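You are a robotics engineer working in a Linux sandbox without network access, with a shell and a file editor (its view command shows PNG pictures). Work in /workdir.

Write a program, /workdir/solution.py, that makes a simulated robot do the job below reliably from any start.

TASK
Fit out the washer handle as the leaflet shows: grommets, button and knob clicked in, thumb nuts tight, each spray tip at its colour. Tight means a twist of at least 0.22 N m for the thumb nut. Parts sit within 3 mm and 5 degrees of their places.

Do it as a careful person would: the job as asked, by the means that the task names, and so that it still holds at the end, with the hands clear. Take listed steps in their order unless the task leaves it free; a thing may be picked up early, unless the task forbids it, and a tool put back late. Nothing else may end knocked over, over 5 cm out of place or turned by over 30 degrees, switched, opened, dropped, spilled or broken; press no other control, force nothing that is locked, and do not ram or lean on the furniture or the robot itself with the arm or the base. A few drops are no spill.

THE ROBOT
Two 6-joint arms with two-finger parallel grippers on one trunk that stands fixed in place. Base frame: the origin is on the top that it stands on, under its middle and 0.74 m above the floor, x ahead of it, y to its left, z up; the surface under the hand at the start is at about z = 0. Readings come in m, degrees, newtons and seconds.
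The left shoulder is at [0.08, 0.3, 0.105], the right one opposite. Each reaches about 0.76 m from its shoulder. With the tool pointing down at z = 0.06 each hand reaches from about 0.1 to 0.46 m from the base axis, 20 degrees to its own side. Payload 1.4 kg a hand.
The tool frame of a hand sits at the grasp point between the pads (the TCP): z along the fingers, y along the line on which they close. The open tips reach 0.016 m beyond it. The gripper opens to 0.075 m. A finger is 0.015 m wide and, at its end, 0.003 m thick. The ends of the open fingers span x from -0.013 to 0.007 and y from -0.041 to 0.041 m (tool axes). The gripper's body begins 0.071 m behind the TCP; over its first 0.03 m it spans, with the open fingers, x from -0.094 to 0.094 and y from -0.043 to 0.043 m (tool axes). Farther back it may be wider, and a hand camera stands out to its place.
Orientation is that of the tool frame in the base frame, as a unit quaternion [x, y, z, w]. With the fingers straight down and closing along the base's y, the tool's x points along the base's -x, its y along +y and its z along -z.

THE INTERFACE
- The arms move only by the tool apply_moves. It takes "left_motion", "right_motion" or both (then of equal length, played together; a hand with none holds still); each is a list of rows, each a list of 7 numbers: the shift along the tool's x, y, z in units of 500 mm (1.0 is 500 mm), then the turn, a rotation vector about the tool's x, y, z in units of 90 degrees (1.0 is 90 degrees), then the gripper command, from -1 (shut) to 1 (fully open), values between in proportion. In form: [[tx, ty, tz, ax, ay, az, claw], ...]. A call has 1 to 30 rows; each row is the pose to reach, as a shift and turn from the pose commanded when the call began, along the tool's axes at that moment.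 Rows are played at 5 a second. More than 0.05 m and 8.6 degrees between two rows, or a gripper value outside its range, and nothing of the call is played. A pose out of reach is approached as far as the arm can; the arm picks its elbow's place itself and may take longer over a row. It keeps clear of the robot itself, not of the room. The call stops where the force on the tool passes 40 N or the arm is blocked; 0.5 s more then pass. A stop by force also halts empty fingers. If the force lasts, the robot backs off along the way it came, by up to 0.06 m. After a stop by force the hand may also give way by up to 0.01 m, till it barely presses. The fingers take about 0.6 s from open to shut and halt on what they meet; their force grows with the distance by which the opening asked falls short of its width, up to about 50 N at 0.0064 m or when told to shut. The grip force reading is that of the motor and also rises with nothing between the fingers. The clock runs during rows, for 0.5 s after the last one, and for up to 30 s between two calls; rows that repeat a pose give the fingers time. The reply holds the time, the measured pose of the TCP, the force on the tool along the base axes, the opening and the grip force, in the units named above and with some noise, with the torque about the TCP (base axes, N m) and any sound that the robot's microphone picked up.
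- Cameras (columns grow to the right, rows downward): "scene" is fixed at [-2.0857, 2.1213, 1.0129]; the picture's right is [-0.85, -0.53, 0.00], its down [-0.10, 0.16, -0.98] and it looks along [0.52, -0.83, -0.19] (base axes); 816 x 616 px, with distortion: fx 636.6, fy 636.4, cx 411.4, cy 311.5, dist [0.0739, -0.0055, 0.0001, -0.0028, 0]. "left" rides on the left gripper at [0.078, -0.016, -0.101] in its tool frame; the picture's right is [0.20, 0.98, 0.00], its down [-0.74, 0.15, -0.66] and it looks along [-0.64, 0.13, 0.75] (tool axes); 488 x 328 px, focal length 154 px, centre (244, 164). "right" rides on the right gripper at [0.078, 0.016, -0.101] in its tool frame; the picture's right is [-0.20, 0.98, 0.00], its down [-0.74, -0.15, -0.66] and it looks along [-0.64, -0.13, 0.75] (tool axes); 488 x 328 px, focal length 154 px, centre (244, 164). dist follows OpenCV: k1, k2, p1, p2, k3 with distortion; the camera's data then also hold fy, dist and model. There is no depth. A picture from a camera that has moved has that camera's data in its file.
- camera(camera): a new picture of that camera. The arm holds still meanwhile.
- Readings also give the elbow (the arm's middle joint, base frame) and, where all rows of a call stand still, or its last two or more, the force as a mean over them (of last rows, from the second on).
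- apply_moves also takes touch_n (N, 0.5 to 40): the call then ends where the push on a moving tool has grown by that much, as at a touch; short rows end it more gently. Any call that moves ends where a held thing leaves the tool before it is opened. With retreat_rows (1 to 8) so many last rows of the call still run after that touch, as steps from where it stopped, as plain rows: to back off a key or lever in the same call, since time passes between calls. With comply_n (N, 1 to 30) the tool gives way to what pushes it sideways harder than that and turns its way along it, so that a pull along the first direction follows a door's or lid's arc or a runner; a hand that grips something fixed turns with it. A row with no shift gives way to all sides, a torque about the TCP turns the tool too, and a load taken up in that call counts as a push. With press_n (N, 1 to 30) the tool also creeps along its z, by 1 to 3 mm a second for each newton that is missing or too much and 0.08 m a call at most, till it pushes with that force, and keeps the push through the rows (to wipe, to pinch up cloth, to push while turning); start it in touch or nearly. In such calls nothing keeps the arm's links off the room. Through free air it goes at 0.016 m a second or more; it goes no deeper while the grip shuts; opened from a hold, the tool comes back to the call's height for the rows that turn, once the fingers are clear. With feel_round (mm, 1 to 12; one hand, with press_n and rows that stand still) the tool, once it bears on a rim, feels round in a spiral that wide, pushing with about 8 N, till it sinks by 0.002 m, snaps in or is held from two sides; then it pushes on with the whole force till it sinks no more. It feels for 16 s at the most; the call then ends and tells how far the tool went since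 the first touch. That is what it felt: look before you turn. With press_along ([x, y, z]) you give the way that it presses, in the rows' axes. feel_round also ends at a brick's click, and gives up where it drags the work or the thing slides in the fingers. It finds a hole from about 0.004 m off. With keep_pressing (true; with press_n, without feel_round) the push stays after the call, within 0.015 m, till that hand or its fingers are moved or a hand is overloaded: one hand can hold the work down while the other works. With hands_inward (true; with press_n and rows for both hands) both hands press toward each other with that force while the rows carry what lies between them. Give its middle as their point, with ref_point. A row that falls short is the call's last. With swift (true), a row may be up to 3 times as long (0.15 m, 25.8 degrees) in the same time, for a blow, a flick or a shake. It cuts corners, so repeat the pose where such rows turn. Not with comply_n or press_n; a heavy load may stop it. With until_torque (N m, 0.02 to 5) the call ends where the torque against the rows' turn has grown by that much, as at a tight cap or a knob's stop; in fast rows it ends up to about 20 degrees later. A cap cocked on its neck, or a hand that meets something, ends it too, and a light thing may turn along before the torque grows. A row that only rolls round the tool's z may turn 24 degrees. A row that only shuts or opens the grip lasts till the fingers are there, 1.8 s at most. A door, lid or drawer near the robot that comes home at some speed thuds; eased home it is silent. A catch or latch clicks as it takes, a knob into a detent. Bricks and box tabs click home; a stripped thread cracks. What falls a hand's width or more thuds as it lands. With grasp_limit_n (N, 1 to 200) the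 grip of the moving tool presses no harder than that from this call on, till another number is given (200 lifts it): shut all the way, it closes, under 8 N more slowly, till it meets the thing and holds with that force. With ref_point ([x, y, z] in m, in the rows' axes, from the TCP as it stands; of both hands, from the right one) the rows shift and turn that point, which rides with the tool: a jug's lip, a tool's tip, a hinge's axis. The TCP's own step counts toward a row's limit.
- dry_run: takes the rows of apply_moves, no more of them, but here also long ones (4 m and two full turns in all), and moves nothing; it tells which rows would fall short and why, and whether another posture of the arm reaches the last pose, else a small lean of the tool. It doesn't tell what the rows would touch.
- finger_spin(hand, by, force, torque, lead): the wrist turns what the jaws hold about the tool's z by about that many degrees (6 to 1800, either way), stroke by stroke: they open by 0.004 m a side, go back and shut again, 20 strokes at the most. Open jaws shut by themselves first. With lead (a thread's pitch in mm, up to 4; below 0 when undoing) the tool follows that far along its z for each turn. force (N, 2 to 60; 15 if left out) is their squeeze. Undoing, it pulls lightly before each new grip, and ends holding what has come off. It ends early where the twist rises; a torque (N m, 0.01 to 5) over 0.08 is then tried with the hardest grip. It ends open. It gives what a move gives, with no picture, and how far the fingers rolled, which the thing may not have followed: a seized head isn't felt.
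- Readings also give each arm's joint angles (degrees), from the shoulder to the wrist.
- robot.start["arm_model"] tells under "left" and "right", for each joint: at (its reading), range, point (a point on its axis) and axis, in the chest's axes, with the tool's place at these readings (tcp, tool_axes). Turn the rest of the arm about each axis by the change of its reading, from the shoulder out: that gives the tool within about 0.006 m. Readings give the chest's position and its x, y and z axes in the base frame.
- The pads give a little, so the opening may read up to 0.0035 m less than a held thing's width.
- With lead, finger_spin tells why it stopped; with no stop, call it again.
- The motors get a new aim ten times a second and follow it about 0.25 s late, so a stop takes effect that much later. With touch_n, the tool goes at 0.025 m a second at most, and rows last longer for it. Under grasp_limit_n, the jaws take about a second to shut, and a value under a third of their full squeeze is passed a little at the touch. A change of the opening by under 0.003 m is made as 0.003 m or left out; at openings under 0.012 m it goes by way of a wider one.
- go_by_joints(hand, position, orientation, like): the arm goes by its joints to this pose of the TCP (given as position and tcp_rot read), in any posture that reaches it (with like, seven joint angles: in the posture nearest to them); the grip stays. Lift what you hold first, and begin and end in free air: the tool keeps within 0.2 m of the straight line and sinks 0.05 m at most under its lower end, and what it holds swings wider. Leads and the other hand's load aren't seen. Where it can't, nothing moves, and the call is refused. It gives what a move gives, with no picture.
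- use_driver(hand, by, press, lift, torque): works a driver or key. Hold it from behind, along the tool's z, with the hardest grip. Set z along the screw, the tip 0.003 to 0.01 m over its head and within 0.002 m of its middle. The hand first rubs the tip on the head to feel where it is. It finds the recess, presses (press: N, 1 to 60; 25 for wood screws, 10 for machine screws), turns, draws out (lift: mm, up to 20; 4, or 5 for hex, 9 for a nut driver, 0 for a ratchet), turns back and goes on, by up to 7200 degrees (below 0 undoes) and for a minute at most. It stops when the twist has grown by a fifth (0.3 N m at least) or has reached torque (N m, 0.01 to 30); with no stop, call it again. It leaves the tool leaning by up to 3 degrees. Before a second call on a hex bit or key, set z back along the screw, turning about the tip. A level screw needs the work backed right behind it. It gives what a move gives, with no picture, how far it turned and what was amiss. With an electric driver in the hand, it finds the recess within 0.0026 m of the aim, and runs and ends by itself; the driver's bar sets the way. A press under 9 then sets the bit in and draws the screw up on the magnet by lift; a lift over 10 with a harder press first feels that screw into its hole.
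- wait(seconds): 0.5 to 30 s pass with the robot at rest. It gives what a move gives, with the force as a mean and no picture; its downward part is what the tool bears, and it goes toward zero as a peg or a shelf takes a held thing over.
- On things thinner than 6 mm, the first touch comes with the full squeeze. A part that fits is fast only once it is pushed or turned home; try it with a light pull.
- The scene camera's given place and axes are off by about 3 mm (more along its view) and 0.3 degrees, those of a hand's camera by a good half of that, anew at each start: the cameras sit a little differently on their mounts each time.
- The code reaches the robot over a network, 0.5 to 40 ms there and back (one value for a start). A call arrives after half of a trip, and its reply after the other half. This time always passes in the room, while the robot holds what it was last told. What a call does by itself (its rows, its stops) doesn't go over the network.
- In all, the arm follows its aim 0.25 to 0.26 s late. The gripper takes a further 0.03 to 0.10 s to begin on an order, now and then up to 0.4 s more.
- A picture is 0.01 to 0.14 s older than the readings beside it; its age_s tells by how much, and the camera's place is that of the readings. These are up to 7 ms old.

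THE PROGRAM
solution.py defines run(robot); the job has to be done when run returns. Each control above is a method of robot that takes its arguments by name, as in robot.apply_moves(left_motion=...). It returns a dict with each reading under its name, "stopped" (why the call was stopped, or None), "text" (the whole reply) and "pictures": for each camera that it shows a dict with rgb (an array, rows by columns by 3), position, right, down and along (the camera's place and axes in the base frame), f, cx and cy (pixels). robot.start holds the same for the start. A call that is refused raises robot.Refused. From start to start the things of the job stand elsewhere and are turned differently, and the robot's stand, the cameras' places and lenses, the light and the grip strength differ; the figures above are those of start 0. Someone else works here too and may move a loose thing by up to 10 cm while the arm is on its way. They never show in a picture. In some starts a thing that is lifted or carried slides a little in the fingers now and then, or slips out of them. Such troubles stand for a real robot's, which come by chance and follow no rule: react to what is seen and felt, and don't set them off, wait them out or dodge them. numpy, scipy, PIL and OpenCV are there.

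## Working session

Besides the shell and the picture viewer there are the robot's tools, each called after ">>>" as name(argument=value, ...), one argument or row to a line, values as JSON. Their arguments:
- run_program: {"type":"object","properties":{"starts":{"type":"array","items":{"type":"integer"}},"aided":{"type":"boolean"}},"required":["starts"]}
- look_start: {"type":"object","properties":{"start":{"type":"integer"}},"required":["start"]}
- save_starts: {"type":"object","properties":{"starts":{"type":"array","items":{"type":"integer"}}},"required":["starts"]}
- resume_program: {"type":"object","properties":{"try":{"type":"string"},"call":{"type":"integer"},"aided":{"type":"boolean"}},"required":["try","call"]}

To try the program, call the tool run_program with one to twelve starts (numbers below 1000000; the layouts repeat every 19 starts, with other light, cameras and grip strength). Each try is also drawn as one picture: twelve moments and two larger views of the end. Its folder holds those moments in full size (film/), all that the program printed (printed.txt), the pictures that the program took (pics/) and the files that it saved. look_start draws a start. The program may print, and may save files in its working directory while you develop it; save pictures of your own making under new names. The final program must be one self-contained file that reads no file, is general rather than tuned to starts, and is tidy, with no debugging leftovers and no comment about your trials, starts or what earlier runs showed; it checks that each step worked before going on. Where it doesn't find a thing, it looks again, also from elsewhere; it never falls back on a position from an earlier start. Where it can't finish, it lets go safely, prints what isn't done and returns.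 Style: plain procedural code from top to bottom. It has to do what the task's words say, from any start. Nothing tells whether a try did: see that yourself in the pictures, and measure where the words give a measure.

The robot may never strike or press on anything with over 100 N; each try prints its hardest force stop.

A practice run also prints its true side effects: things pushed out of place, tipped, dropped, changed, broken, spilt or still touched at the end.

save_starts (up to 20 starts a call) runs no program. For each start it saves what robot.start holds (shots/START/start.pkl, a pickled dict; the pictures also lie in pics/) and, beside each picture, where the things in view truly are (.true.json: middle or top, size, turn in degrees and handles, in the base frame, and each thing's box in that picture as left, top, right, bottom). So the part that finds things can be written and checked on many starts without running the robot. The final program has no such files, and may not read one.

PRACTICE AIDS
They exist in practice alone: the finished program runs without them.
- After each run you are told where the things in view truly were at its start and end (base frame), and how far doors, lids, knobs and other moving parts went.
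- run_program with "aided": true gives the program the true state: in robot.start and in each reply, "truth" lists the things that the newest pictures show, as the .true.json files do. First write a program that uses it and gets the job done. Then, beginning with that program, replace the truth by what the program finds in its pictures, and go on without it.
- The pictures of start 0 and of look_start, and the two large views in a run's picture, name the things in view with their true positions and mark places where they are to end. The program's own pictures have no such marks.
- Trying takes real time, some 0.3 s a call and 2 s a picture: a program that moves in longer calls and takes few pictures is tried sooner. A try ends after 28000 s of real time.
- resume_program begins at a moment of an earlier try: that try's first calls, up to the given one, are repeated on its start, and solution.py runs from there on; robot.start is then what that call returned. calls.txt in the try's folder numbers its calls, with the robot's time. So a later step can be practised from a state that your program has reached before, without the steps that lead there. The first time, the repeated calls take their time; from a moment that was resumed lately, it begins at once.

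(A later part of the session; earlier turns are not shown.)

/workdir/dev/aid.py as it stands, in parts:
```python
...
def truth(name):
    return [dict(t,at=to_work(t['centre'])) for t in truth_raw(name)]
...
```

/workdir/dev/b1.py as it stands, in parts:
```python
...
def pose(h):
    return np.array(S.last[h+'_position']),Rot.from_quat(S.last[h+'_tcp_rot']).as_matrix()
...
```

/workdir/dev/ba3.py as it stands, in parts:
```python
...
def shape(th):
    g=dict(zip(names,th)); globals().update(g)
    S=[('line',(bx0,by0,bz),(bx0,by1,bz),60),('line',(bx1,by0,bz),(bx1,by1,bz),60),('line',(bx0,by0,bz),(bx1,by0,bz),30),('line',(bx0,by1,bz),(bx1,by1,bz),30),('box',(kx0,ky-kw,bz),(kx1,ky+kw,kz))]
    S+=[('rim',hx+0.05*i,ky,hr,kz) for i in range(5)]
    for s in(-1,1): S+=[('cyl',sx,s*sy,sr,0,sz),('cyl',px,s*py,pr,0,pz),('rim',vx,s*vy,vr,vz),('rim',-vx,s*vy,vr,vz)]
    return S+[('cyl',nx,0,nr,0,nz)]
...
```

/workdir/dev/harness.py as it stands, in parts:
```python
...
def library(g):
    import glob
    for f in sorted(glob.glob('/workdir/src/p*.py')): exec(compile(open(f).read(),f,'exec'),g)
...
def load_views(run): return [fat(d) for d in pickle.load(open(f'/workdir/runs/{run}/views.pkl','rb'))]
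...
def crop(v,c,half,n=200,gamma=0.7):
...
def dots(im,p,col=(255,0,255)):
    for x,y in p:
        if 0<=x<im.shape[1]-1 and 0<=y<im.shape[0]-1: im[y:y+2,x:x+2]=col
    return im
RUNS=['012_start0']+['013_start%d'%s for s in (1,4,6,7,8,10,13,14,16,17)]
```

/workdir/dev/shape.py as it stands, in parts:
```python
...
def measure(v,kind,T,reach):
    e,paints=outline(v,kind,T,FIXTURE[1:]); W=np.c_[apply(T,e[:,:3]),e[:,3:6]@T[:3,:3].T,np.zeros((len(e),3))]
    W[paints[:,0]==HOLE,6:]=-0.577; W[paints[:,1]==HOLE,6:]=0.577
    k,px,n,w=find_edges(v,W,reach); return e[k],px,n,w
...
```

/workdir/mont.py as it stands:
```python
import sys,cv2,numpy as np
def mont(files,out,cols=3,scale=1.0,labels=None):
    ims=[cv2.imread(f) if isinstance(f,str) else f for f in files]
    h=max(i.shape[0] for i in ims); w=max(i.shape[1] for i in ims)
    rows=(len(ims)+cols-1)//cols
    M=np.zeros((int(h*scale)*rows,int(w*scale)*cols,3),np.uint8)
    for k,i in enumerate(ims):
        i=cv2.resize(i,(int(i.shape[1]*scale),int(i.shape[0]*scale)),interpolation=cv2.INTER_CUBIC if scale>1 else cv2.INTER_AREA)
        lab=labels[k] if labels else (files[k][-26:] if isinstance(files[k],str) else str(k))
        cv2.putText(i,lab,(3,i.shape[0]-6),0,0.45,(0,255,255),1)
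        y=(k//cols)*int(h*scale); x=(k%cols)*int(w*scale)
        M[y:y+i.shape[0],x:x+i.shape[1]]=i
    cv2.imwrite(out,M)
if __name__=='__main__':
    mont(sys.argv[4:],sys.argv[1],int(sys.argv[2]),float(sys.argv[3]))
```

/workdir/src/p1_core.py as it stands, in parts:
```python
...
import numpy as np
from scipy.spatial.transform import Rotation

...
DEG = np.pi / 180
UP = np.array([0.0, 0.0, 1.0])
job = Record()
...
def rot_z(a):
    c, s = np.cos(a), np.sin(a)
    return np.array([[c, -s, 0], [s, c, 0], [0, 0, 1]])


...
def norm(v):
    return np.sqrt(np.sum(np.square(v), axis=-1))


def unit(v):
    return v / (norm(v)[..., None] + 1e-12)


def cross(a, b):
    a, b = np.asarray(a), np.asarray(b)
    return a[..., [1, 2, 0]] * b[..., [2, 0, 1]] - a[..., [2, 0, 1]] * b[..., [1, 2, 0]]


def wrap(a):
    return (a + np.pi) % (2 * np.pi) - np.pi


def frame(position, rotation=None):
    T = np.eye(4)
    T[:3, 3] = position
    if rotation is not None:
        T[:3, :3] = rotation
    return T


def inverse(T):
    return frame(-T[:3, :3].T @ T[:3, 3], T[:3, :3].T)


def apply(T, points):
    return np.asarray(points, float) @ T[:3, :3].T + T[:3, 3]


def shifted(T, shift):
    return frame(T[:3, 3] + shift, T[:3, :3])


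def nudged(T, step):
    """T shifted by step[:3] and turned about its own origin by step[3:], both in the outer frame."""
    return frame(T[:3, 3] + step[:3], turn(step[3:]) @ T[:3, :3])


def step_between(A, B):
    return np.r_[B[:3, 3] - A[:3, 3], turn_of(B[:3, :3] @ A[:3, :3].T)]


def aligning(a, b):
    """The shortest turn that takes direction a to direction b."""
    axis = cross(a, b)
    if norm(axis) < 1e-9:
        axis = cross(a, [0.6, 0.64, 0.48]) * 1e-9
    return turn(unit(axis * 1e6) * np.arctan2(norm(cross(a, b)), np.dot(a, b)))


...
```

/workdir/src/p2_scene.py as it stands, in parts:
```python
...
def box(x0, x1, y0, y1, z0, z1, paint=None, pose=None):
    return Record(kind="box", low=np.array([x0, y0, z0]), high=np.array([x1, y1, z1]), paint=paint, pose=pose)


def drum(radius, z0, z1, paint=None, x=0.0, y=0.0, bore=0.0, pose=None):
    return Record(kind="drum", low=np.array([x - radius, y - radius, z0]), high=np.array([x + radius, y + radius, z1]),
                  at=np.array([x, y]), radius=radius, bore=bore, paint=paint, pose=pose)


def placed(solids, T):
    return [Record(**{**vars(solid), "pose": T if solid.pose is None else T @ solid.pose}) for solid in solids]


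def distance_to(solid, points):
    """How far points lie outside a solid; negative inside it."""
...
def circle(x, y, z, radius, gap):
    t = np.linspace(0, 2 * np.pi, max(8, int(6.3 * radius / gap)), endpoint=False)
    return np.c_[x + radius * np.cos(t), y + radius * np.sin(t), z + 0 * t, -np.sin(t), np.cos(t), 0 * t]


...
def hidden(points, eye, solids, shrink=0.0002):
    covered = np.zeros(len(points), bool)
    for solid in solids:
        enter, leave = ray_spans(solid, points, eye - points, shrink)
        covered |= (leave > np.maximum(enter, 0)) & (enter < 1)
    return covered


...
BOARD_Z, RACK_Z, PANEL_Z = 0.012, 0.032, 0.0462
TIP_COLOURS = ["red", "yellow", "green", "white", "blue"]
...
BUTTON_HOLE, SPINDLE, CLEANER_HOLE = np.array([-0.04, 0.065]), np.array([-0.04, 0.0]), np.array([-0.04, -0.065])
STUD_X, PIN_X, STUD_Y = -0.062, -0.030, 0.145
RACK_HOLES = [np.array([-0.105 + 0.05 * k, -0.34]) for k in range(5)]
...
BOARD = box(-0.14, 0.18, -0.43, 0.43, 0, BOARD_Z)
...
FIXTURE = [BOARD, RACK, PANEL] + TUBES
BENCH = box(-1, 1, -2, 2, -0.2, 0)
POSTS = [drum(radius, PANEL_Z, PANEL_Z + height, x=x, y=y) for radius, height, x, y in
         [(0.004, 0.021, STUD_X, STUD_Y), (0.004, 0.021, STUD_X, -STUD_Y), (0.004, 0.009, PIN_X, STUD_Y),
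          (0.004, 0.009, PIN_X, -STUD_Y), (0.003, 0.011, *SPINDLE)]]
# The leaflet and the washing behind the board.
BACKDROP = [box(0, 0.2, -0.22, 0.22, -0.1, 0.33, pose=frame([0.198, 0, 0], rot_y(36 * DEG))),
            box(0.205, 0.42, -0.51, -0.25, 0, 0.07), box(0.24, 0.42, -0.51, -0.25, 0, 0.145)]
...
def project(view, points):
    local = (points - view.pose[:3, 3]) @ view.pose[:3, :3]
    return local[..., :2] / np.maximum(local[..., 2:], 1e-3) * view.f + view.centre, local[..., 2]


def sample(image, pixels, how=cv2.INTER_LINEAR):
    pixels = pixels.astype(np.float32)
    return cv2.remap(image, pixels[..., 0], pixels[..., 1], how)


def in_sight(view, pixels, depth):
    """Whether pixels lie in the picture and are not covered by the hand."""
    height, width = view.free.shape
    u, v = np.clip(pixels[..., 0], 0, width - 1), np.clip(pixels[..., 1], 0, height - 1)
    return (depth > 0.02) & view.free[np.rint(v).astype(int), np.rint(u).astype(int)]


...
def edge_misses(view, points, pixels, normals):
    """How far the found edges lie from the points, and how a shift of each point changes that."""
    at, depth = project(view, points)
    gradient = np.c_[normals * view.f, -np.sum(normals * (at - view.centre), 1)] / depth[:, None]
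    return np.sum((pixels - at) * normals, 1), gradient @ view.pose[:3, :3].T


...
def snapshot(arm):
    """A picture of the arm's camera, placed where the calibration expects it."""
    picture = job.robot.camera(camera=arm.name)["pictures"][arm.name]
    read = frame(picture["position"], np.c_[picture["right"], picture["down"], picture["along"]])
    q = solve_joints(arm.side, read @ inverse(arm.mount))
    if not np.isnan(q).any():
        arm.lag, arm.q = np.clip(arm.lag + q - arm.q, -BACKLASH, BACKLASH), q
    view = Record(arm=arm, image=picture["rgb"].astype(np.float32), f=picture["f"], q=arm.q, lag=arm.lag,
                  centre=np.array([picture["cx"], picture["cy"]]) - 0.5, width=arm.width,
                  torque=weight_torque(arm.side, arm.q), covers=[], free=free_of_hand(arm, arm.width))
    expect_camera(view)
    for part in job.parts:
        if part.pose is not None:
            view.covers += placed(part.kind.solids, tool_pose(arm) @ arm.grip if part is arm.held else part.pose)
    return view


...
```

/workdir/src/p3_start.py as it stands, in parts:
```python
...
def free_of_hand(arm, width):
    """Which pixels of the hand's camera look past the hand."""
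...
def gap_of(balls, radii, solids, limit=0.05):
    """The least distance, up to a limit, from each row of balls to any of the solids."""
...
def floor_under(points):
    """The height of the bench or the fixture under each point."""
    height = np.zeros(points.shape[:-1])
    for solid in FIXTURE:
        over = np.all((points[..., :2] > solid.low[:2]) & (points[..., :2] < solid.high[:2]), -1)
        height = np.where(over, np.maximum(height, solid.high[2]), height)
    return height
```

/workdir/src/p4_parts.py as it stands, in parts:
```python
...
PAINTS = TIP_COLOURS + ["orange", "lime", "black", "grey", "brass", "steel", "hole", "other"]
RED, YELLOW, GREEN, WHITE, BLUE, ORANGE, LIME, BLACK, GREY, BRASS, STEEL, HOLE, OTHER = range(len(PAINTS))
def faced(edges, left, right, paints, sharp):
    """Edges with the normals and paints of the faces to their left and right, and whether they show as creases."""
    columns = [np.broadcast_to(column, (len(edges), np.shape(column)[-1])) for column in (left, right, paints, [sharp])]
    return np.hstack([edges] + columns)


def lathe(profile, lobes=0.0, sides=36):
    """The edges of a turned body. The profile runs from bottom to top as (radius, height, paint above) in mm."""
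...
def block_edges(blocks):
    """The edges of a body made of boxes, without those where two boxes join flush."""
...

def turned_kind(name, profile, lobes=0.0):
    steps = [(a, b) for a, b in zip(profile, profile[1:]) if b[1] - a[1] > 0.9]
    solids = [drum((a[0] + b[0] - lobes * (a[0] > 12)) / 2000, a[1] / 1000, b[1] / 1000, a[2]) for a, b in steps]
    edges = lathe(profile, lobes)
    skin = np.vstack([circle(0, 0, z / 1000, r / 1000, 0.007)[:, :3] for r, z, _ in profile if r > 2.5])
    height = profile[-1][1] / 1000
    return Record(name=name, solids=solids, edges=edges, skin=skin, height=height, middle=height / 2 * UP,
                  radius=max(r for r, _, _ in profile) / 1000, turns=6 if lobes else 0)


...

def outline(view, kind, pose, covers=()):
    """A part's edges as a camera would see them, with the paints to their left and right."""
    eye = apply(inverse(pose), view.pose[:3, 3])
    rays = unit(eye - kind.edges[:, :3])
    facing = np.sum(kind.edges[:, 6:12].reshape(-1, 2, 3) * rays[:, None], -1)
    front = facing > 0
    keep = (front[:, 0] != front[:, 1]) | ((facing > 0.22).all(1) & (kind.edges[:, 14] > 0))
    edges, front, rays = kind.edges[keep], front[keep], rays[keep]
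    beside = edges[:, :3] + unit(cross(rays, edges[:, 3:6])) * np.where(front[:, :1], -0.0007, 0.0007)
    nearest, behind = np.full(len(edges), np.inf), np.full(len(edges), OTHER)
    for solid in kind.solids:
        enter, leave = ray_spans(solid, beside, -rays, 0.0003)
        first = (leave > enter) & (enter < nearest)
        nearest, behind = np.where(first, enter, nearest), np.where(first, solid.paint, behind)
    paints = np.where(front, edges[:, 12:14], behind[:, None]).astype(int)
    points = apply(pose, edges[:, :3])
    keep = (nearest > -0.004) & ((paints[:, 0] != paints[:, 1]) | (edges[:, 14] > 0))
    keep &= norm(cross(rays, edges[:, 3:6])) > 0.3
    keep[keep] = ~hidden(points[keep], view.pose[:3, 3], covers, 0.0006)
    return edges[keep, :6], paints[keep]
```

View /tmp/m.png

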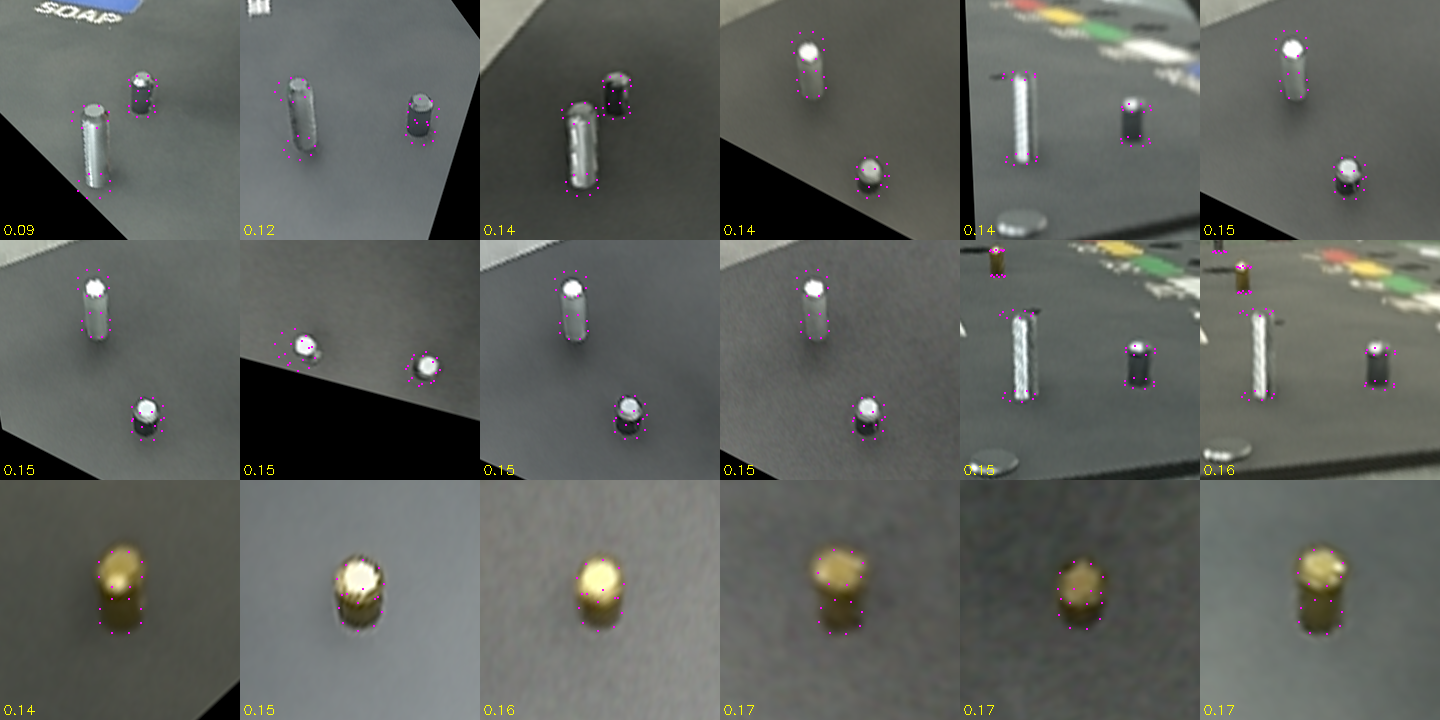

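```bash
cd /workdir/dev; cat > studs.py <<'E'
from shape import *
V=[v for run in RUNS for v in load_views(run) if v.fitted and v.share>0.6]
for name,x,y,h in [('studL',-0.061,0.145,21),('studR',-0.061,-0.145,21),('pinL',-0.031,0.145,9),('pinR',-0.031,-0.145,9),('spindle',-0.04,0,11)]:
    q=np.array([x,y,0.003,h/1000])
    for it in range(8):
        k=turned_kind('s',[(q[2]*1000,0,STEEL),(q[2]*1000,q[3]*1000-1,STEEL),(q[2]*1000-0.8,q[3]*1000,STEEL),(0,q[3]*1000,0)]); T=frame([q[0],q[1],PANEL_Z]); H=np.eye(4)*1e4; g=np.zeros(4); n=0
        for v in V:
            if norm(v.pose[:3,3]-T[:3,3])>0.23: continue
            e,px,nn,w=measure(v,k,T,2 if it<4 else 1.5)
            if len(e)<5: continue
            m,G=edge_misses(v,apply(T,e[:,:3]),px,nn); w=w/(1+(m/0.7)**2); n+=1
            J=np.c_[G[:,:2],np.sum(G[:,:2]*unit(e[:,:2]),1),G[:,2]*(e[:,2]>q[3]-0.0012)]; H+=J.T@(J*w[:,None]); g+=J.T@(w*m)
        q+=np.linalg.solve(H,g)
    print(name,n,(q*1000).round(2))
E
python studs.py
```

```text
studL 16 [-59.74 144.99   2.67  20.45]
studR 40 [ -60.26 -145.35    2.62   20.81]
pinL 12 [-29.98 145.19   2.63   9.3 ]
pinR 40 [ -30.25 -145.13    2.83    8.46]
spindle 49 [-40.04   0.05   2.57  12.16]
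```

```bash
cd /workdir; python - <<'E'
s=open('src/p2_scene.py').read()
s=s.replace("STUD_X, PIN_X, STUD_Y = -0.062, -0.030, 0.145","STUD_X, PIN_X, STUD_Y = -0.06, -0.03, 0.145")
a=s.index("POSTS = ["); b=s.index("# The leaflet and")
s=s[:a]+'''POSTS = [drum(0.003, PANEL_Z, PANEL_Z + height, x=x, y=y) for height, x, y in
         [(0.021, STUD_X, STUD_Y), (0.021, STUD_X, -STUD_Y), (0.009, PIN_X, STUD_Y), (0.009, PIN_X, -STUD_Y),
          (0.012, *SPINDLE)]]
'''+s[b:]
s=s.replace("covers=[], free=free_of_hand(arm, arm.width))","covers=[], free=free_of_hand(arm, arm.width), maps=None)")
open('src/p2_scene.py','w').write(s)
s=open('src/p1_core.py').read()
s=s.replace("from scipy.spatial.transform import Rotation","from scipy import ndimage\nfrom scipy.spatial import ConvexHull\nfrom scipy.spatial.transform import Rotation")
open('src/p1_core.py','w').write(s)
s=open('src/p4_parts.py').read()
a=s.index("def turned_kind"); b=s.index("def outline")
s=s[:a]+'''def make_kind(name, solids, edges, skin, turns):
    """A kind of part. Turns tells how often it repeats round its axis; zero for a round one."""
    volumes = [np.prod(solid.high - solid.low) for solid in solids]
    centre = np.average([(solid.low + solid.high) / 2 for solid in solids], 0, volumes)
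    faces, rests = ConvexHull(skin).equations, [UP]
    for face in faces:
        foot = centre - (face[:3] @ centre + face[3]) * face[:3]
        up = -face[:3] if turns == 1 else np.array([norm(face[:2]), 0, -face[2]])
        if (faces[:, :3] @ foot + faces[:, 3]).max() < 1e-6 and max(rest @ up for rest in rests) < np.cos(9 * DEG):
            rests.append(up)
    low, high = skin.min(0), skin.max(0)
    middle = (low + high) / 2 * ([1, 1, 1] if turns == 1 else UP)
    return Record(name=name, solids=solids, edges=edges, skin=skin, turns=turns, rests=rests, centre=centre,
                  middle=middle, height=high[2], radius=norm(skin - middle).max(), paint=solids[np.argmax(volumes)].paint)


def turned_kind(name, profile, lobes=0.0):
    steps = [(a, b) for a, b in zip(profile, profile[1:]) if b[1] - a[1] > 0.9]
    solids = [drum((a[0] + b[0] - lobes * (a[0] > 12)) / 2000, a[1] / 1000, b[1] / 1000, a[2]) for a, b in steps]
    skin = np.vstack([circle(0, 0, z / 1000, r / 1000, r * 5.2e-4)[:, :3] for r, z, paint in profile
                      if r > 2.9 and paint != HOLE])
    return make_kind(name, solids, lathe(profile, lobes), skin, 6 if lobes else 0)


def bracket_kind(name, paint, blocks):
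    """A plate with two holes, the one for the stud at its origin, and blocks (in mm) on its far end."""
    blocks = [box(*np.array(block) / 1000, paint) for block in [(-18, 64, -16, 16, 0, 7.8)] + blocks]
    edges = [block_edges(blocks)]
    for x in (0, PIN_X - STUD_X):
        edges.append(faced(circle(x, 0, blocks[0].high[2], 0.0035, 0.0018), UP, UP, [HOLE, paint], 1))
        edges.append(faced(circle(x, 0, 0, 0.0035, 0.0018), -UP, -UP, [paint, HOLE], 1))
    corners = [corner for block in blocks for corner in itertools.product(*zip(block.low, block.high))]
    return make_kind(name, blocks, np.vstack(edges), np.vstack([corners, edges[0][::5, :3]]), 1)


TIPS = [turned_kind(TIP_COLOURS[paint] + " spray tip", [
    (0, 0, BRASS), (4.6, 0, BRASS), (5.5, 1.5, BRASS), (5.5, 16, paint), (10.2, 16, paint), (10.3, 29, paint),
    (8.8, 34, paint), (2.8, 34, STEEL), (0, 34, STEEL)]) for paint in range(5)]
CLEANER = turned_kind("tip cleaner", [(0, 0, STEEL), (3, 0, STEEL), (3, 17.7, ORANGE), (7.4, 17.7, ORANGE),
                                      (7.4, 38, ORANGE), (5, 42, ORANGE), (0, 42, ORANGE)])
GROMMET = turned_kind("grommet", [(0, 0, HOLE), (5.9, 0, BLACK), (8.6, 0, BLACK), (9.6, 2, BLACK), (9.6, 8, BLACK),
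                                  (13.5, 8, BLACK), (13.5, 15, BLACK), (5.9, 15, HOLE), (0, 15, HOLE)])
NUT = turned_kind("thumb nut", [(0, 0, HOLE), (3, 0, BLACK), (10, 0, BLACK), (10, 6.8, BLACK), (17, 6.8, BLACK),
                                (17.1, 15, BLACK), (13.9, 18, BLACK), (0, 18, BLACK)], 2.7)
BUTTON = turned_kind("stop button", [(0, 0, BLACK), (10, 0, BLACK), (10, 10, BLACK), (13.6, 10, BLACK), (13.6, 18.5, BLACK),
                                     (10.6, 18.5, RED), (10.6, 22, RED), (6, 24, RED), (0, 24, RED)])
KNOB = turned_kind("soap knob", [(0, 0, HOLE), (3.3, 0, BLUE), (15, 0, BLUE), (14.9, 16, BLUE), (12.9, 18, BLUE),
                                 (0, 18, BLUE)])
HOOK = bracket_kind("hose hook", LIME, [(54.3, 64, -15.8, 15.8, 7.8, 55), (64, 84, -15.8, 15.8, 48, 55)])
HOLDER = bracket_kind("gun holder", GREY, [(52.2, 64, -21.5, 21.5, 7.8, 19), (53, 63, -21.3, -13.5, 19, 51.3),
                                           (53, 63, 13.5, 21.3, 19, 51.3)])


'''+s[b:]
open('src/p4_parts.py','w').write(s)
E
cat > src/p5_find.py <<'E'
# ---------------------------------------------------------------- telling paints apart

# For each coloured paint: its hue and that hue's leeway in degrees, and the least saturation.
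HUES = {RED: (27, 13, 0.55), YELLOW: (77, 14, 0.75), GREEN: (164, 17, 0.5), BLUE: (-106, 22, 0.35),
        ORANGE: (50, 10, 0.82), LIME: (122, 20, 0.5), BRASS: (82, 35, 0.25)}
# How much it tells against an edge that the same paint lies on its other side too.
DISTINCT = np.array([0.9, 0.9, 0.9, 0.0, 0.9, 0.7, 0.9, 0.5, 0.0, 0.5, 0.0, 0.0, 0.0], np.float32)
MAT_SPOTS = np.array([(x, y, BOARD_Z) for x in np.arange(-0.13, 0.17, 0.02) for y in np.arange(-0.42, 0.42, 0.02)
                      if abs(y) > 0.22])


def ramp(x, low, high):
    return np.clip((x - low) / (high - low), 0, 1)


def balance_colours(views):
    """Learn each camera's white from the grey mat."""
    for arm in job.arms:
        greys = []
        for view in [view for view in views if view.arm is arm]:
            pixels, depth = project(view, MAT_SPOTS)
            seen = in_sight(view, pixels, depth) & ~hidden(MAT_SPOTS, view.pose[:3, 3], FIXTURE)
            if seen.sum() > 30:
                greys.append(np.median(sample(view.image, pixels[seen][None])[0], 0))
        arm.white = np.median(greys, 0) if greys else np.full(3, 145.0)


def paint_maps(view):
    """The picture in balanced colours, and one map for each paint of how like it each pixel is."""
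    if view.maps is None:
        colours = (view.image / view.arm.white).astype(np.float32)
        r, g, b = cv2.split(colours + np.float32(0.03))
        light = (r + g + b) / 3
        saturation, hue = cv2.cartToPolar((r - g) / light, ((r + g) / 2 - b) / light)
        maps = np.ones((len(PAINTS), *light.shape), np.float32)
        for paint, (middle, leeway, least) in HUES.items():
            maps[paint] = ramp(np.abs(wrap(hue - middle * DEG)), 1.3 * leeway * DEG, 0.7 * leeway * DEG)
            maps[paint] *= ramp(saturation, 0.7 * least, 1.15 * least) * ramp(light, 0.08, 0.16)
        neutral = ramp(saturation, 0.22, 0.11)
        maps[BLACK] = ramp(light, 0.68, 0.42) * ramp(saturation * light, 0.125, 0.065)
        maps[HOLE] = ramp(light, 0.8, 0.35)
        maps[WHITE], maps[GREY] = neutral * ramp(light, 0.4, 0.7), neutral * ramp(light, 0.2, 0.4)
        maps[STEEL] = ramp(saturation, 0.9, 0.5)
        view.maps = colours, (maps * 255).astype(np.uint8).reshape(-1, light.shape[1])
        job.mapped.append(view)
        if len(job.mapped) > 30:
            job.mapped.pop(0).maps = None
    return view.maps


def edge_merit(view, left, right, paints):
    """From 0 to 1, how much the pixels either side of edges (rows) look like the edges' paints."""
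    colours, maps = paint_maps(view)
    inside, outside = sample(colours, left), sample(colours, right)
    level = (inside + outside) @ np.full(3, 1 / 6, np.float32) + 0.15
    darker = (outside - inside) @ np.full(3, 0.577, np.float32)
    contrast = np.where(paints[:, :1] == HOLE, darker, np.where(paints[:, 1:] == HOLE, -darker, norm(inside - outside)))
    merit = ramp(contrast / level, 0.04, 0.22)
    for here, there, paint, beside in ((left, right, *paints.T), (right, left, *paints.T[::-1])):
        offset = np.c_[0 * paint, paint * len(colours)][:, None].astype(np.float32)
        merit = merit * sample(maps, here + offset) / 255
        merit = merit * (1 - (DISTINCT[paint] * (beside == OTHER))[:, None] * sample(maps, there + offset) / 255)
    return merit


# ---------------------------------------------------------------- fitting a part's pose


def drawn(view, edges, pose):
    """The pixels, normals and depths of a part's edges."""
    pixels, depth = project(view, apply(pose, edges[:, :3]))
    along = unit(project(view, apply(pose, edges[:, :3] + 1e-4 * edges[:, 3:6]))[0] - pixels)
    return pixels, along[:, ::-1] * [1, -1], depth


def trace(view, kind, pose, covers, reach):
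    """Search across a part's edges, as far as the reach in metres."""
    edges, paints = outline(view, kind, pose, covers)
    pixels, normals, depth = drawn(view, edges, pose)
    keep = in_sight(view, pixels, depth)
    if keep.sum() < 6:
        return None
    edges, paints, pixels, normals = edges[keep], paints[keep], pixels[keep], normals[keep]
    scale = view.f / np.median(depth[keep])
    reach = np.ceil(np.clip(reach * scale, 1.5, 9))
    offsets = np.arange(-reach - 1, reach + 1.01, 0.5)
    grid = pixels[:, None] + offsets[:, None] * normals[:, None]
    profile = sample(view.image, grid, cv2.INTER_CUBIC)
    slope, grid, offsets = norm(profile[:, 2:] - profile[:, :-2]), grid[:, 2:-2], offsets[2:-2]
    apart = np.clip(0.0014 * scale, 1.1, 2.0) * normals[:, None]
    merit = edge_merit(view, grid + apart, grid - apart, paints)
    left, mid, right = slope[:, :-2], slope[:, 1:-1], slope[:, 2:]
    score = (mid >= left) & (mid >= right)
    score = score * np.sqrt(mid) * merit * np.exp(-(offsets / reach) ** 2 * 0.8)
    best = (np.arange(len(edges)), score.argmax(1))
    offset = offsets[best[1]] + 0.25 * (left - right)[best] / np.minimum((left - 2 * mid + right)[best], -1e-6)
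    return Record(points=edges[:, :3], pixels=pixels + normals * offset[:, None], normals=normals, reach=reach,
                  scale=scale, merit=merit[best] * (score[best] > 0), paints=paints,
                  worth=np.where(paints[:, 0] == paints[:, 1], 0.4, 1.0) * np.where((paints == HOLE).any(1), 1.5, 1.0))


def fit_part(views, kind, pose, spread, covers=FIXTURE, reaches=(0.004, 0.0025, 0.0015, 0.001)):
    """Fit a pose, known within the spread, to pictures. Gives it with its share of matching edges."""
    middle, count = frame(kind.middle), 6 + 3 * len(views)
    start = pose = pose @ middle
    loose = [(0.0006 if view.fitted else 0.0015) if len(views) > 1 else 1e-5 for view in views]
    prior, slips = np.diag(np.r_[spread, np.repeat(loose, 3)] ** -2.0), np.zeros((len(views), 3))
    for reach in reaches:
        traces = [trace(view, kind, shifted(pose, slip) @ inverse(middle), covers, reach) for view, slip in zip(views, slips)]
        for _ in range(2):
            H, g, hits, total = prior.copy(), prior @ np.r_[step_between(pose, start), -slips.ravel()], 0.0, 0.0
            for k, (view, found) in enumerate(zip(views, traces)):
                if found:
                    points = apply(pose, found.points - kind.middle)
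                    miss, gradient = edge_misses(view, points + slips[k], found.pixels, found.normals)
                    J = np.zeros((len(miss), count))
                    J[:, :3] = J[:, 6 + 3 * k:9 + 3 * k] = gradient
                    J[:, 3:6] = cross(points - pose[:3, 3], gradient)
                    weights = found.merit * found.worth / (1 + (miss / (0.33 * found.reach)) ** 2) / (0.4 * found.reach) ** 2
                    H, g = H + J.T @ (J * weights[:, None]), g + J.T @ (weights * miss)
                    close = np.exp(-(miss / (0.45 + 0.0005 * found.scale)) ** 2)
                    hits += np.sum(found.worth * ramp(found.merit, 0, 0.5) * close) * found.scale / 1000
                    total += found.worth.sum() * found.scale / 1000
            step = np.linalg.solve(H, g)
            pose, slips = nudged(pose, step[:6]), slips + step[6:].reshape(-1, 3)
    return Record(kind=kind, pose=pose @ inverse(middle), share=hits / (total + 3), seen=total,
                  doubt=np.linalg.inv(H)[:6, :6])


# ---------------------------------------------------------------- searching for parts

STANDING = np.r_[0.005, 0.005, 0.0008, 0.7 * DEG, 0.7 * DEG, 20 * DEG]
LYING = np.r_[0.005, 0.005, 0.003, 15 * DEG, 15 * DEG, 20 * DEG]


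def middle_of(part):
    return apply(part.pose, part.kind.middle)


def tilt_of(pose):
    return np.arccos(np.clip(pose[2, 2], -1, 1))


def drop_height(points):
    """How far sets of points have to rise, or to sink, to rest on the bench or the fixture."""
    return (floor_under(points) - points[..., 2]).max(-1)


def postures(kind, upright):
    """Turns of a part in which it may lie about."""
    leaning = [] if kind.turns == 1 else [np.array([np.sin(a), 0, np.cos(a)]) for a in np.array([25, 48, 135]) * DEG]
    for up in [UP] if upright else kind.rests[1:] + leaning:
        count = 24 if kind.turns == 1 else 12 if abs(up[2]) < 0.99 else 36 // kind.turns // 3 * 6 if kind.turns else 1
        for k in range(count if kind.turns != 6 or abs(up[2]) < 0.99 else 2):
            yield rot_z(2 * np.pi * k / count) @ aligning(up, UP)


def scan(views, kind, place, span, upright):
    """Try a part's outline in many poses round a place. Gives the best for each turn of it, best first."""
    pitch = 0.004 if kind.turns == 1 else 0.0025
    steps = np.arange(-np.ceil(span / pitch), np.ceil(span / pitch) + 1) * pitch
    shifts = np.array([(x, y, 0) for x in steps for y in steps if np.hypot(x, y) <= span + pitch / 2])
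    rack = norm(place[:2] - np.array(RACK_HOLES)).min() < span + 0.005 and kind in TIPS and upright
    results = []
    for axes in postures(kind, upright):
        pose = frame([*place[:2], 0], axes) @ frame(-kind.middle)
        if kind.turns == 1:
            shifts[:, 2] = floor_under(place + shifts) - apply(pose, kind.skin)[:, 2].min()
        else:
            shifts[:, 2] = drop_height(apply(pose, kind.skin[::2]) + shifts[:, None] * [1, 1, 0])
        if rack:
            shifts[norm((place + shifts)[:, None, :2] - np.array(RACK_HOLES)).min(1) < 0.004, 2] -= 0.016
        typical, sums, counts = np.median(shifts[:, 2]) * UP, np.zeros(len(shifts)), np.full(len(shifts), 6.0)
        for view in views:
            edges, paints = outline(view, kind, shifted(pose, typical))
            edges, paints = edges[::1 + len(edges) // 60], paints[::1 + len(edges) // 60]
            normals = drawn(view, edges, shifted(pose, typical))[1]
            pixels, depth = project(view, apply(pose, edges[:, :3])[:, None] + shifts)
            seen = in_sight(view, pixels, depth)
            apart = normals[:, None] * np.maximum(0.7 * pitch * view.f / np.maximum(depth[..., None], 0.03), 1.2)
            sums += np.sum(edge_merit(view, pixels + apart, pixels - apart, paints) * seen, 0)
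            counts += seen.sum(0)
        best = np.argmax(sums / counts)
        results.append((sums[best] / counts[best], shifted(pose, shifts[best])))
    return sorted(results, key=lambda result: -result[0])


def views_of(place, radius, views, count=3):
    """The pictures that show a place best, and from different sides."""
    points, ranked = place + radius * np.vstack([np.eye(3), -np.eye(3)[:2], [0, 0, 0]]) * [1, 1, 0.5], []
    for view in views:
        pixels, depth = project(view, points)
        seen = (in_sight(view, pixels, depth) & ~hidden(points, view.pose[:3, 3], FIXTURE)).mean()
        if seen > 0.45:
            ranked.append([seen ** 2 / np.sqrt(depth[-1] * norm(place - view.pose[:3, 3])), view])
    chosen = []
    while ranked and len(chosen) < count:
        chosen.append(ranked.pop(int(np.argmax([value for value, _ in ranked])))[1])
        for entry in ranked:
            entry[0] *= min(1, 0.5 + norm(unit(entry[1].pose[:3, 3] - place) - unit(chosen[-1].pose[:3, 3] - place)))
    return chosen


def identify(views, kinds, place, span, covers, enough=0.72):
    """The kind and pose that explain best what lies near a place."""
    fits = []
    for upright in (True, False):
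        for kind in kinds:
            near = views_of(place, kind.radius, views)
            for rough, pose in scan(near, kind, place, span + 0.015 * (kind.turns == 1), upright)[:2 if upright else 3] if near else []:
                if rough > 0.13:
                    flat = abs(pose[2, 2]) > 0.999
                    fits.append(fit_part(near, kind, pose, STANDING if flat else LYING, covers))
                    fits[-1].rank = fits[-1].share + (0.05 if upright else 0)
                    if flat and 0.2 < fits[-1].share < 0.85:
                        fits.append(fit_part(near, kind, fits[-1].pose, LYING * [1, 1, 2, 1, 1, 1], covers,
                                             (0.006, 0.005, 0.004, 0.0025, 0.0015, 0.001)))
                        fits[-1].rank = fits[-1].share
        if fits and max(fit.share for fit in fits) > enough:
            break
    return max(fits, key=lambda fit: fit.rank, default=None)


def oddness(view):
    """Where grey and white pixels differ from their like nearby, as they don't on the bare mat."""
    colours, maps = paint_maps(view)
    grey = cv2.erode(np.split(maps, len(PAINTS))[GREY], np.ones((3, 3), np.uint8)).astype(np.float32) / 255
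    light = np.log(cv2.GaussianBlur(colours.mean(2), (0, 0), 0.7) + 0.1)
    weight, first, second = [cv2.GaussianBlur(grey * light ** k, (0, 0), 3) for k in range(3)]
    return ramp(np.sqrt(np.maximum(second * weight - first ** 2, 0)) / (weight + 0.15), 0.02, 0.08)


def places_of(paint, views, spots, known):
    """Where the pictures agree that something of a paint lies, likeliest first."""
    votes, weights = np.zeros(len(spots)), np.full(len(spots), 0.25)
    for view in views:
        eye, (pixels, depth) = view.pose[:3, 3], project(view, spots)
        seen = np.flatnonzero(in_sight(view, pixels, depth) & (norm(spots - eye) < 0.45))
        seen = seen[~hidden(spots[seen], eye, FIXTURE + known, -0.001)]
        if len(seen):
            like = cv2.GaussianBlur(np.split(paint_maps(view)[1], len(PAINTS))[paint], (0, 0), 2.0)
            like = sample(like, pixels[seen][:, None])[:, 0] / 255
            if paint in (WHITE, GREY):
                behind = eye + (spots[seen] - eye) * ((eye[2] - BOARD_Z) / (eye[2] - spots[seen, 2]))[:, None]
                on_mat = distance_to(BOARD, behind) < 0.004
                like = np.where(on_mat, sample(oddness(view), pixels[seen][:, None])[:, 0], like)
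            weight = np.minimum(0.2 / norm(spots[seen] - eye), 1.5) ** 2
            votes[seen] += weight * like
            weights[seen] += weight
    votes, places = votes / weights, []
    while votes.max() > 0.3 and len(places) < 16:
        near = norm(spots[:, :2] - spots[votes.argmax(), :2]) < 0.014
        places.append(np.average(spots[near], 0, votes[near] ** 4))
        votes[norm(spots[:, :2] - places[-1][:2]) < 0.02] = 0
    return places


def solids_of(parts):
    return [solid for part in parts for solid in placed(part.kind.solids, part.pose)]


def find_parts(views, region, wanted):
    """Search pictures for the wanted parts within a region (x from, x to, y from, y to)."""
    spots = np.array([(x, y, z) for x in np.arange(*region[:2], 0.006) for y in np.arange(*region[2:], 0.006)
                      for z in (0.009, 0.024)])
    spots[:, 2] += floor_under(spots)
    spots = spots[gap_of(spots[:, None], np.zeros(1), BACKDROP) > 0]
    for paint in (LIME, RED, BLUE, YELLOW, GREEN, ORANGE, BLACK, GREY, WHITE):
        kinds = [part.kind for part in wanted if part.pose is None
                 and (part.kind.paint == paint or part.kind is BUTTON and paint == RED)]
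        known = [part for part in job.parts if part.pose is not None and part is not None]
        covers, fits = solids_of(known), []
        for place in places_of(paint, views, spots, covers) if kinds else []:
            if not any(gap_of(place[None], np.zeros(1), solids_of([fit])) < 0.008 for fit in fits if fit.share > 0.55):
                fit = identify(views, list({kind.name: kind for kind in kinds}.values()), place, 0.009, FIXTURE + covers)
                fits += [fit] if fit and fit.share > 0.35 else []
            if sum(fit.share > 0.72 for fit in fits) >= len(kinds):
                break
        for fit in sorted(fits, key=lambda fit: -fit.rank):
            part = next((part for part in wanted if part.kind is fit.kind and part.pose is None), None)
            if part and gap_of(apply(fit.pose, fit.kind.centre)[None], np.zeros(1), solids_of(known)) > 0.003:
                part.pose, part.share = fit.pose, fit.share
                known.append(part)
E
cat > dev/tf.py <<'E'
from harness import *; library(globals())
def setup(run):
    V=load_views(run); job.arms=[Record(name=n,side=s) for n,s in(('left',1),('right',-1))]; job.mapped=[]
    for v in V: v.arm=job.arms[v.name=='right']; v.maps=None
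    return V
if __name__=='__main__':
  for k in TIPS[:1]+[CLEANER,GROMMET,NUT,BUTTON,KNOB,HOOK,HOLDER]: print(k.name,[np.round(np.arccos(r[2])/DEG) for r in k.rests])
  for run in [r for r in RUNS if len(sys.argv)<2 or r.split('start')[1] in sys.argv[1:]]:
    V=[v for v in setup(run) if v.tag!='close']; balance_colours(V); t0=time.time()
    job.parts=[Record(kind=k,pose=None) for k in TIPS+[GROMMET]*5+[CLEANER,NUT,NUT,BUTTON,KNOB,HOOK,HOLDER]]
    find_parts(V,(-0.23,0.25,0.2,0.53),job.parts[12:]); find_parts(V,(-0.23,0.25,-0.51,-0.2),job.parts[:11]); find_parts(V,(-0.23,0.25,0.2,0.53),job.parts)
    T=pickle.load(open(f'/workdir/runs/{run}/truth.pkl','rb')); out=[]
    for p in job.parts:
        if p.pose is None: out.append('MISSING '+p.kind.name); continue
        t=min([t for t in T if t['name'] in p.kind.name] or [dict(at=np.zeros(3),tilt=0)],key=lambda t:norm(t['at']-middle_of(p))); e=(middle_of(p)-t['at'])*1000; tl=tilt_of(p.pose)/DEG
        if norm(e)>2.5 or abs(tl-t['tilt'])>4 or p.share<0.65: out.append(f"{p.kind.name} s{p.share:.2f} e{e.round()} tilt {tl:.0f}/{t['tilt']}")
    print(run,round(time.time()-t0,1),'s',out)
E
cd dev; python tf.py
```

```text
red spray tip [np.float64(0.0), np.float64(90.0), np.float64(180.0)]
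tip cleaner [np.float64(0.0), np.float64(90.0), np.float64(180.0)]
grommet [np.float64(0.0), np.float64(59.0), np.float64(90.0), np.float64(180.0)]
thumb nut [np.float64(0.0), np.float64(89.0), np.float64(45.0), np.float64(180.0)]
stop button [np.float64(0.0), np.float64(90.0), np.float64(130.0), np.float64(71.0), np.float64(180.0)]
soap knob [np.float64(0.0), np.float64(90.0), np.float64(180.0)]
hose hook [np.float64(0.0), np.float64(67.0), np.float64(147.0), np.float64(90.0), np.float64(90.0)]
gun holder [np.float64(0.0), np.float64(149.0), np.float64(90.0), np.float64(90.0), np.float64(90.0)]
012_start0 6.4 s ['MISSING thumb nut']
013_start1 8.9 s ['MISSING thumb nut', 'stop button s0.52 e[ 0. -1.  0.] tilt 1/0', 'soap knob s0.89 e[ 91. 401.  20.] tilt 0/0']
013_start4 8.7 s []
013_start6 10.6 s ['stop button s0.49 e[-1.  0.  0.] tilt 1/0']
013_start7 12.6 s ['yellow spray tip s0.62 e[1. 0. 1.] tilt 1/0', 'green spray tip s0.56 e[-1. -1. -0.] tilt 0/0', 'white spray tip s0.64 e[1. 0. 1.] tilt 0/0', 'grommet s0.77 e[ 1. -1.  1.] tilt 7/0', 'thumb nut s0.75 e[-1. -3.  3.] tilt 89/90', 'stop button s0.47 e[-1. -2.  1.] tilt 1/0', 'hose hook s0.84 e[-2. -2. -1.] tilt 0/0']
013_start8 8.7 s ['red spray tip s0.80 e[ 3. -0.  0.] tilt 0/0', 'yellow spray tip s0.71 e[2. 1. 0.] tilt 0/0', 'green spray tip s0.80 e[ 3. -1. -0.] tilt 0/0', 'grommet s0.86 e[ 3. -2. -1.] tilt 60/60', 'tip cleaner s0.83 e[3. 1. 0.] tilt 0/0', 'MISSING thumb nut', 'thumb nut s0.84 e[-3. -2.  1.] tilt 0/0', 'stop button s0.62 e[-4. -2.  0.] tilt 0/0', 'soap knob s0.85 e[-3. -1.  1.] tilt 0/0', 'hose hook s0.60 e[-2. -0. -1.] tilt 0/0', 'gun holder s0.83 e[-3. -0. -0.] tilt 0/0']
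013_start10 8.0 s ['MISSING thumb nut', 'stop button s0.42 e[ 1. -1.  0.] tilt 62/70', 'soap knob s0.64 e[-2. -1.  2.] tilt 38/41']
013_start13 9.5 s ['tip cleaner s0.62 e[0. 0. 0.] tilt 0/0', 'MISSING stop button']
013_start14 14.1 s ['green spray tip s0.60 e[-1.  0.  0.] tilt 0/0', 'tip cleaner s0.65 e[1. 0. 0.] tilt 1/0', 'MISSING thumb nut', 'stop button s0.48 e[-0.  0. -1.] tilt 0/0', 'soap knob s0.85 e[ 1. -0.  1.] tilt 0/180']
013_start16 9.4 s ['yellow spray tip s0.75 e[-2.  0.  2.] tilt 2/0', 'green spray tip s0.54 e[ 2.  1. -1.] tilt 179/180', 'tip cleaner s0.60 e[-0. -0.  0.] tilt 0/0', 'thumb nut s0.38 e[ -66. -101.   -0.] tilt 0/0', 'stop button s0.47 e[-0. -1.  0.] tilt 1/0']
013_start17 14.1 s ['grommet s0.83 e[ 2. -0. -1.] tilt 0/0', 'thumb nut s0.39 e[-104.  -56.  -13.] tilt 0/0', 'stop button s0.52 e[-0. -1.  0.] tilt 0/0']
```

```bash
cd /workdir/dev; cat > t4.py <<'E'
from tf import *
ims=[];L=[]
for run in RUNS:
    V=setup(run); balance_colours(V)
    for v in V:
        t=getattr(v,'target',None)
        if t and (t['name']=='stop button' or t['tilt']>30 and t['name'] in('grommet','thumb nut','soap knob')):
            kind={'stop button':BUTTON,'grommet':GROMMET,'thumb nut':NUT,'soap knob':KNOB}[t['name']]
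            if t['tilt']<5 and len(ims)%2 and run not in RUNS[:3]: continue
            f=identify([v],[kind],t['at'],0.009,FIXTURE,1.0)
            if not f: continue
            im,pix=crop(v,middle_of(f),0.022,n=180); tr=trace(v,kind,f.pose,FIXTURE,0.001); P=pix(apply(f.pose,tr.points))
            dots(im,P[tr.merit>0.3],(0,255,255)); dots(im,P[tr.merit<=0.3]); ims.append(im); L.append(f"{f.share:.2f} {tilt_of(f.pose)/DEG:.0f}/{t['tilt']}")
mont(ims[:40],'/tmp/m.png',8,labels=L)
for run in RUNS[:2]:
    V=[v for v in setup(run) if v.tag!='close']; balance_colours(V)
    print([t['at'] for t in pickle.load(open(f'/workdir/runs/{run}/truth.pkl','rb')) if t['name']=='thumb nut'])
    spots=np.array([(x,y,z) for x in np.arange(-.23,.25,.006) for y in np.arange(.2,.53,.006) for z in(.009,.024)]); spots[:,2]+=floor_under(spots)
    for p in places_of(BLACK,V,spots,[])[:8]:
        f=identify(V,[NUT],p,0.009,FIXTURE); print(p,f and round(f.share,2))
E
python t4.py
```

```text
[array([-0.088,  0.311,  0.021]), array([0.001, 0.313, 0.021])]
[0.0023 0.3085 0.0272] 0.91
[-0.0863  0.3154  0.0247] 0.9
[0.0906 0.3275 0.0232] 0.4
[-0.0804  0.2929  0.0332] 0.91
[-0.0032  0.3289  0.021 ] 0.92
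[-0.0101  0.2899  0.035 ] 0.2
[-0.0262  0.3846  0.026 ] 0.29
[0.0147 0.4371 0.0133] 0.16
[array([-0.055,  0.421,  0.021]), array([-0.014,  0.35 ,  0.021])]
[-0.0535  0.4164  0.0265] 0.84
[-0.0142  0.3517  0.0251] 0.88
[-0.2267  0.2114  0.0156] 0.37
[-0.2261  0.2397  0.0146] 0.31
[-0.0555  0.4411  0.01  ] 0.9
[-0.0184  0.3317  0.0348] 0.9
[0.0337 0.3787 0.023 ] 0.39
[-0.2281  0.2652  0.0133] 0.24
```

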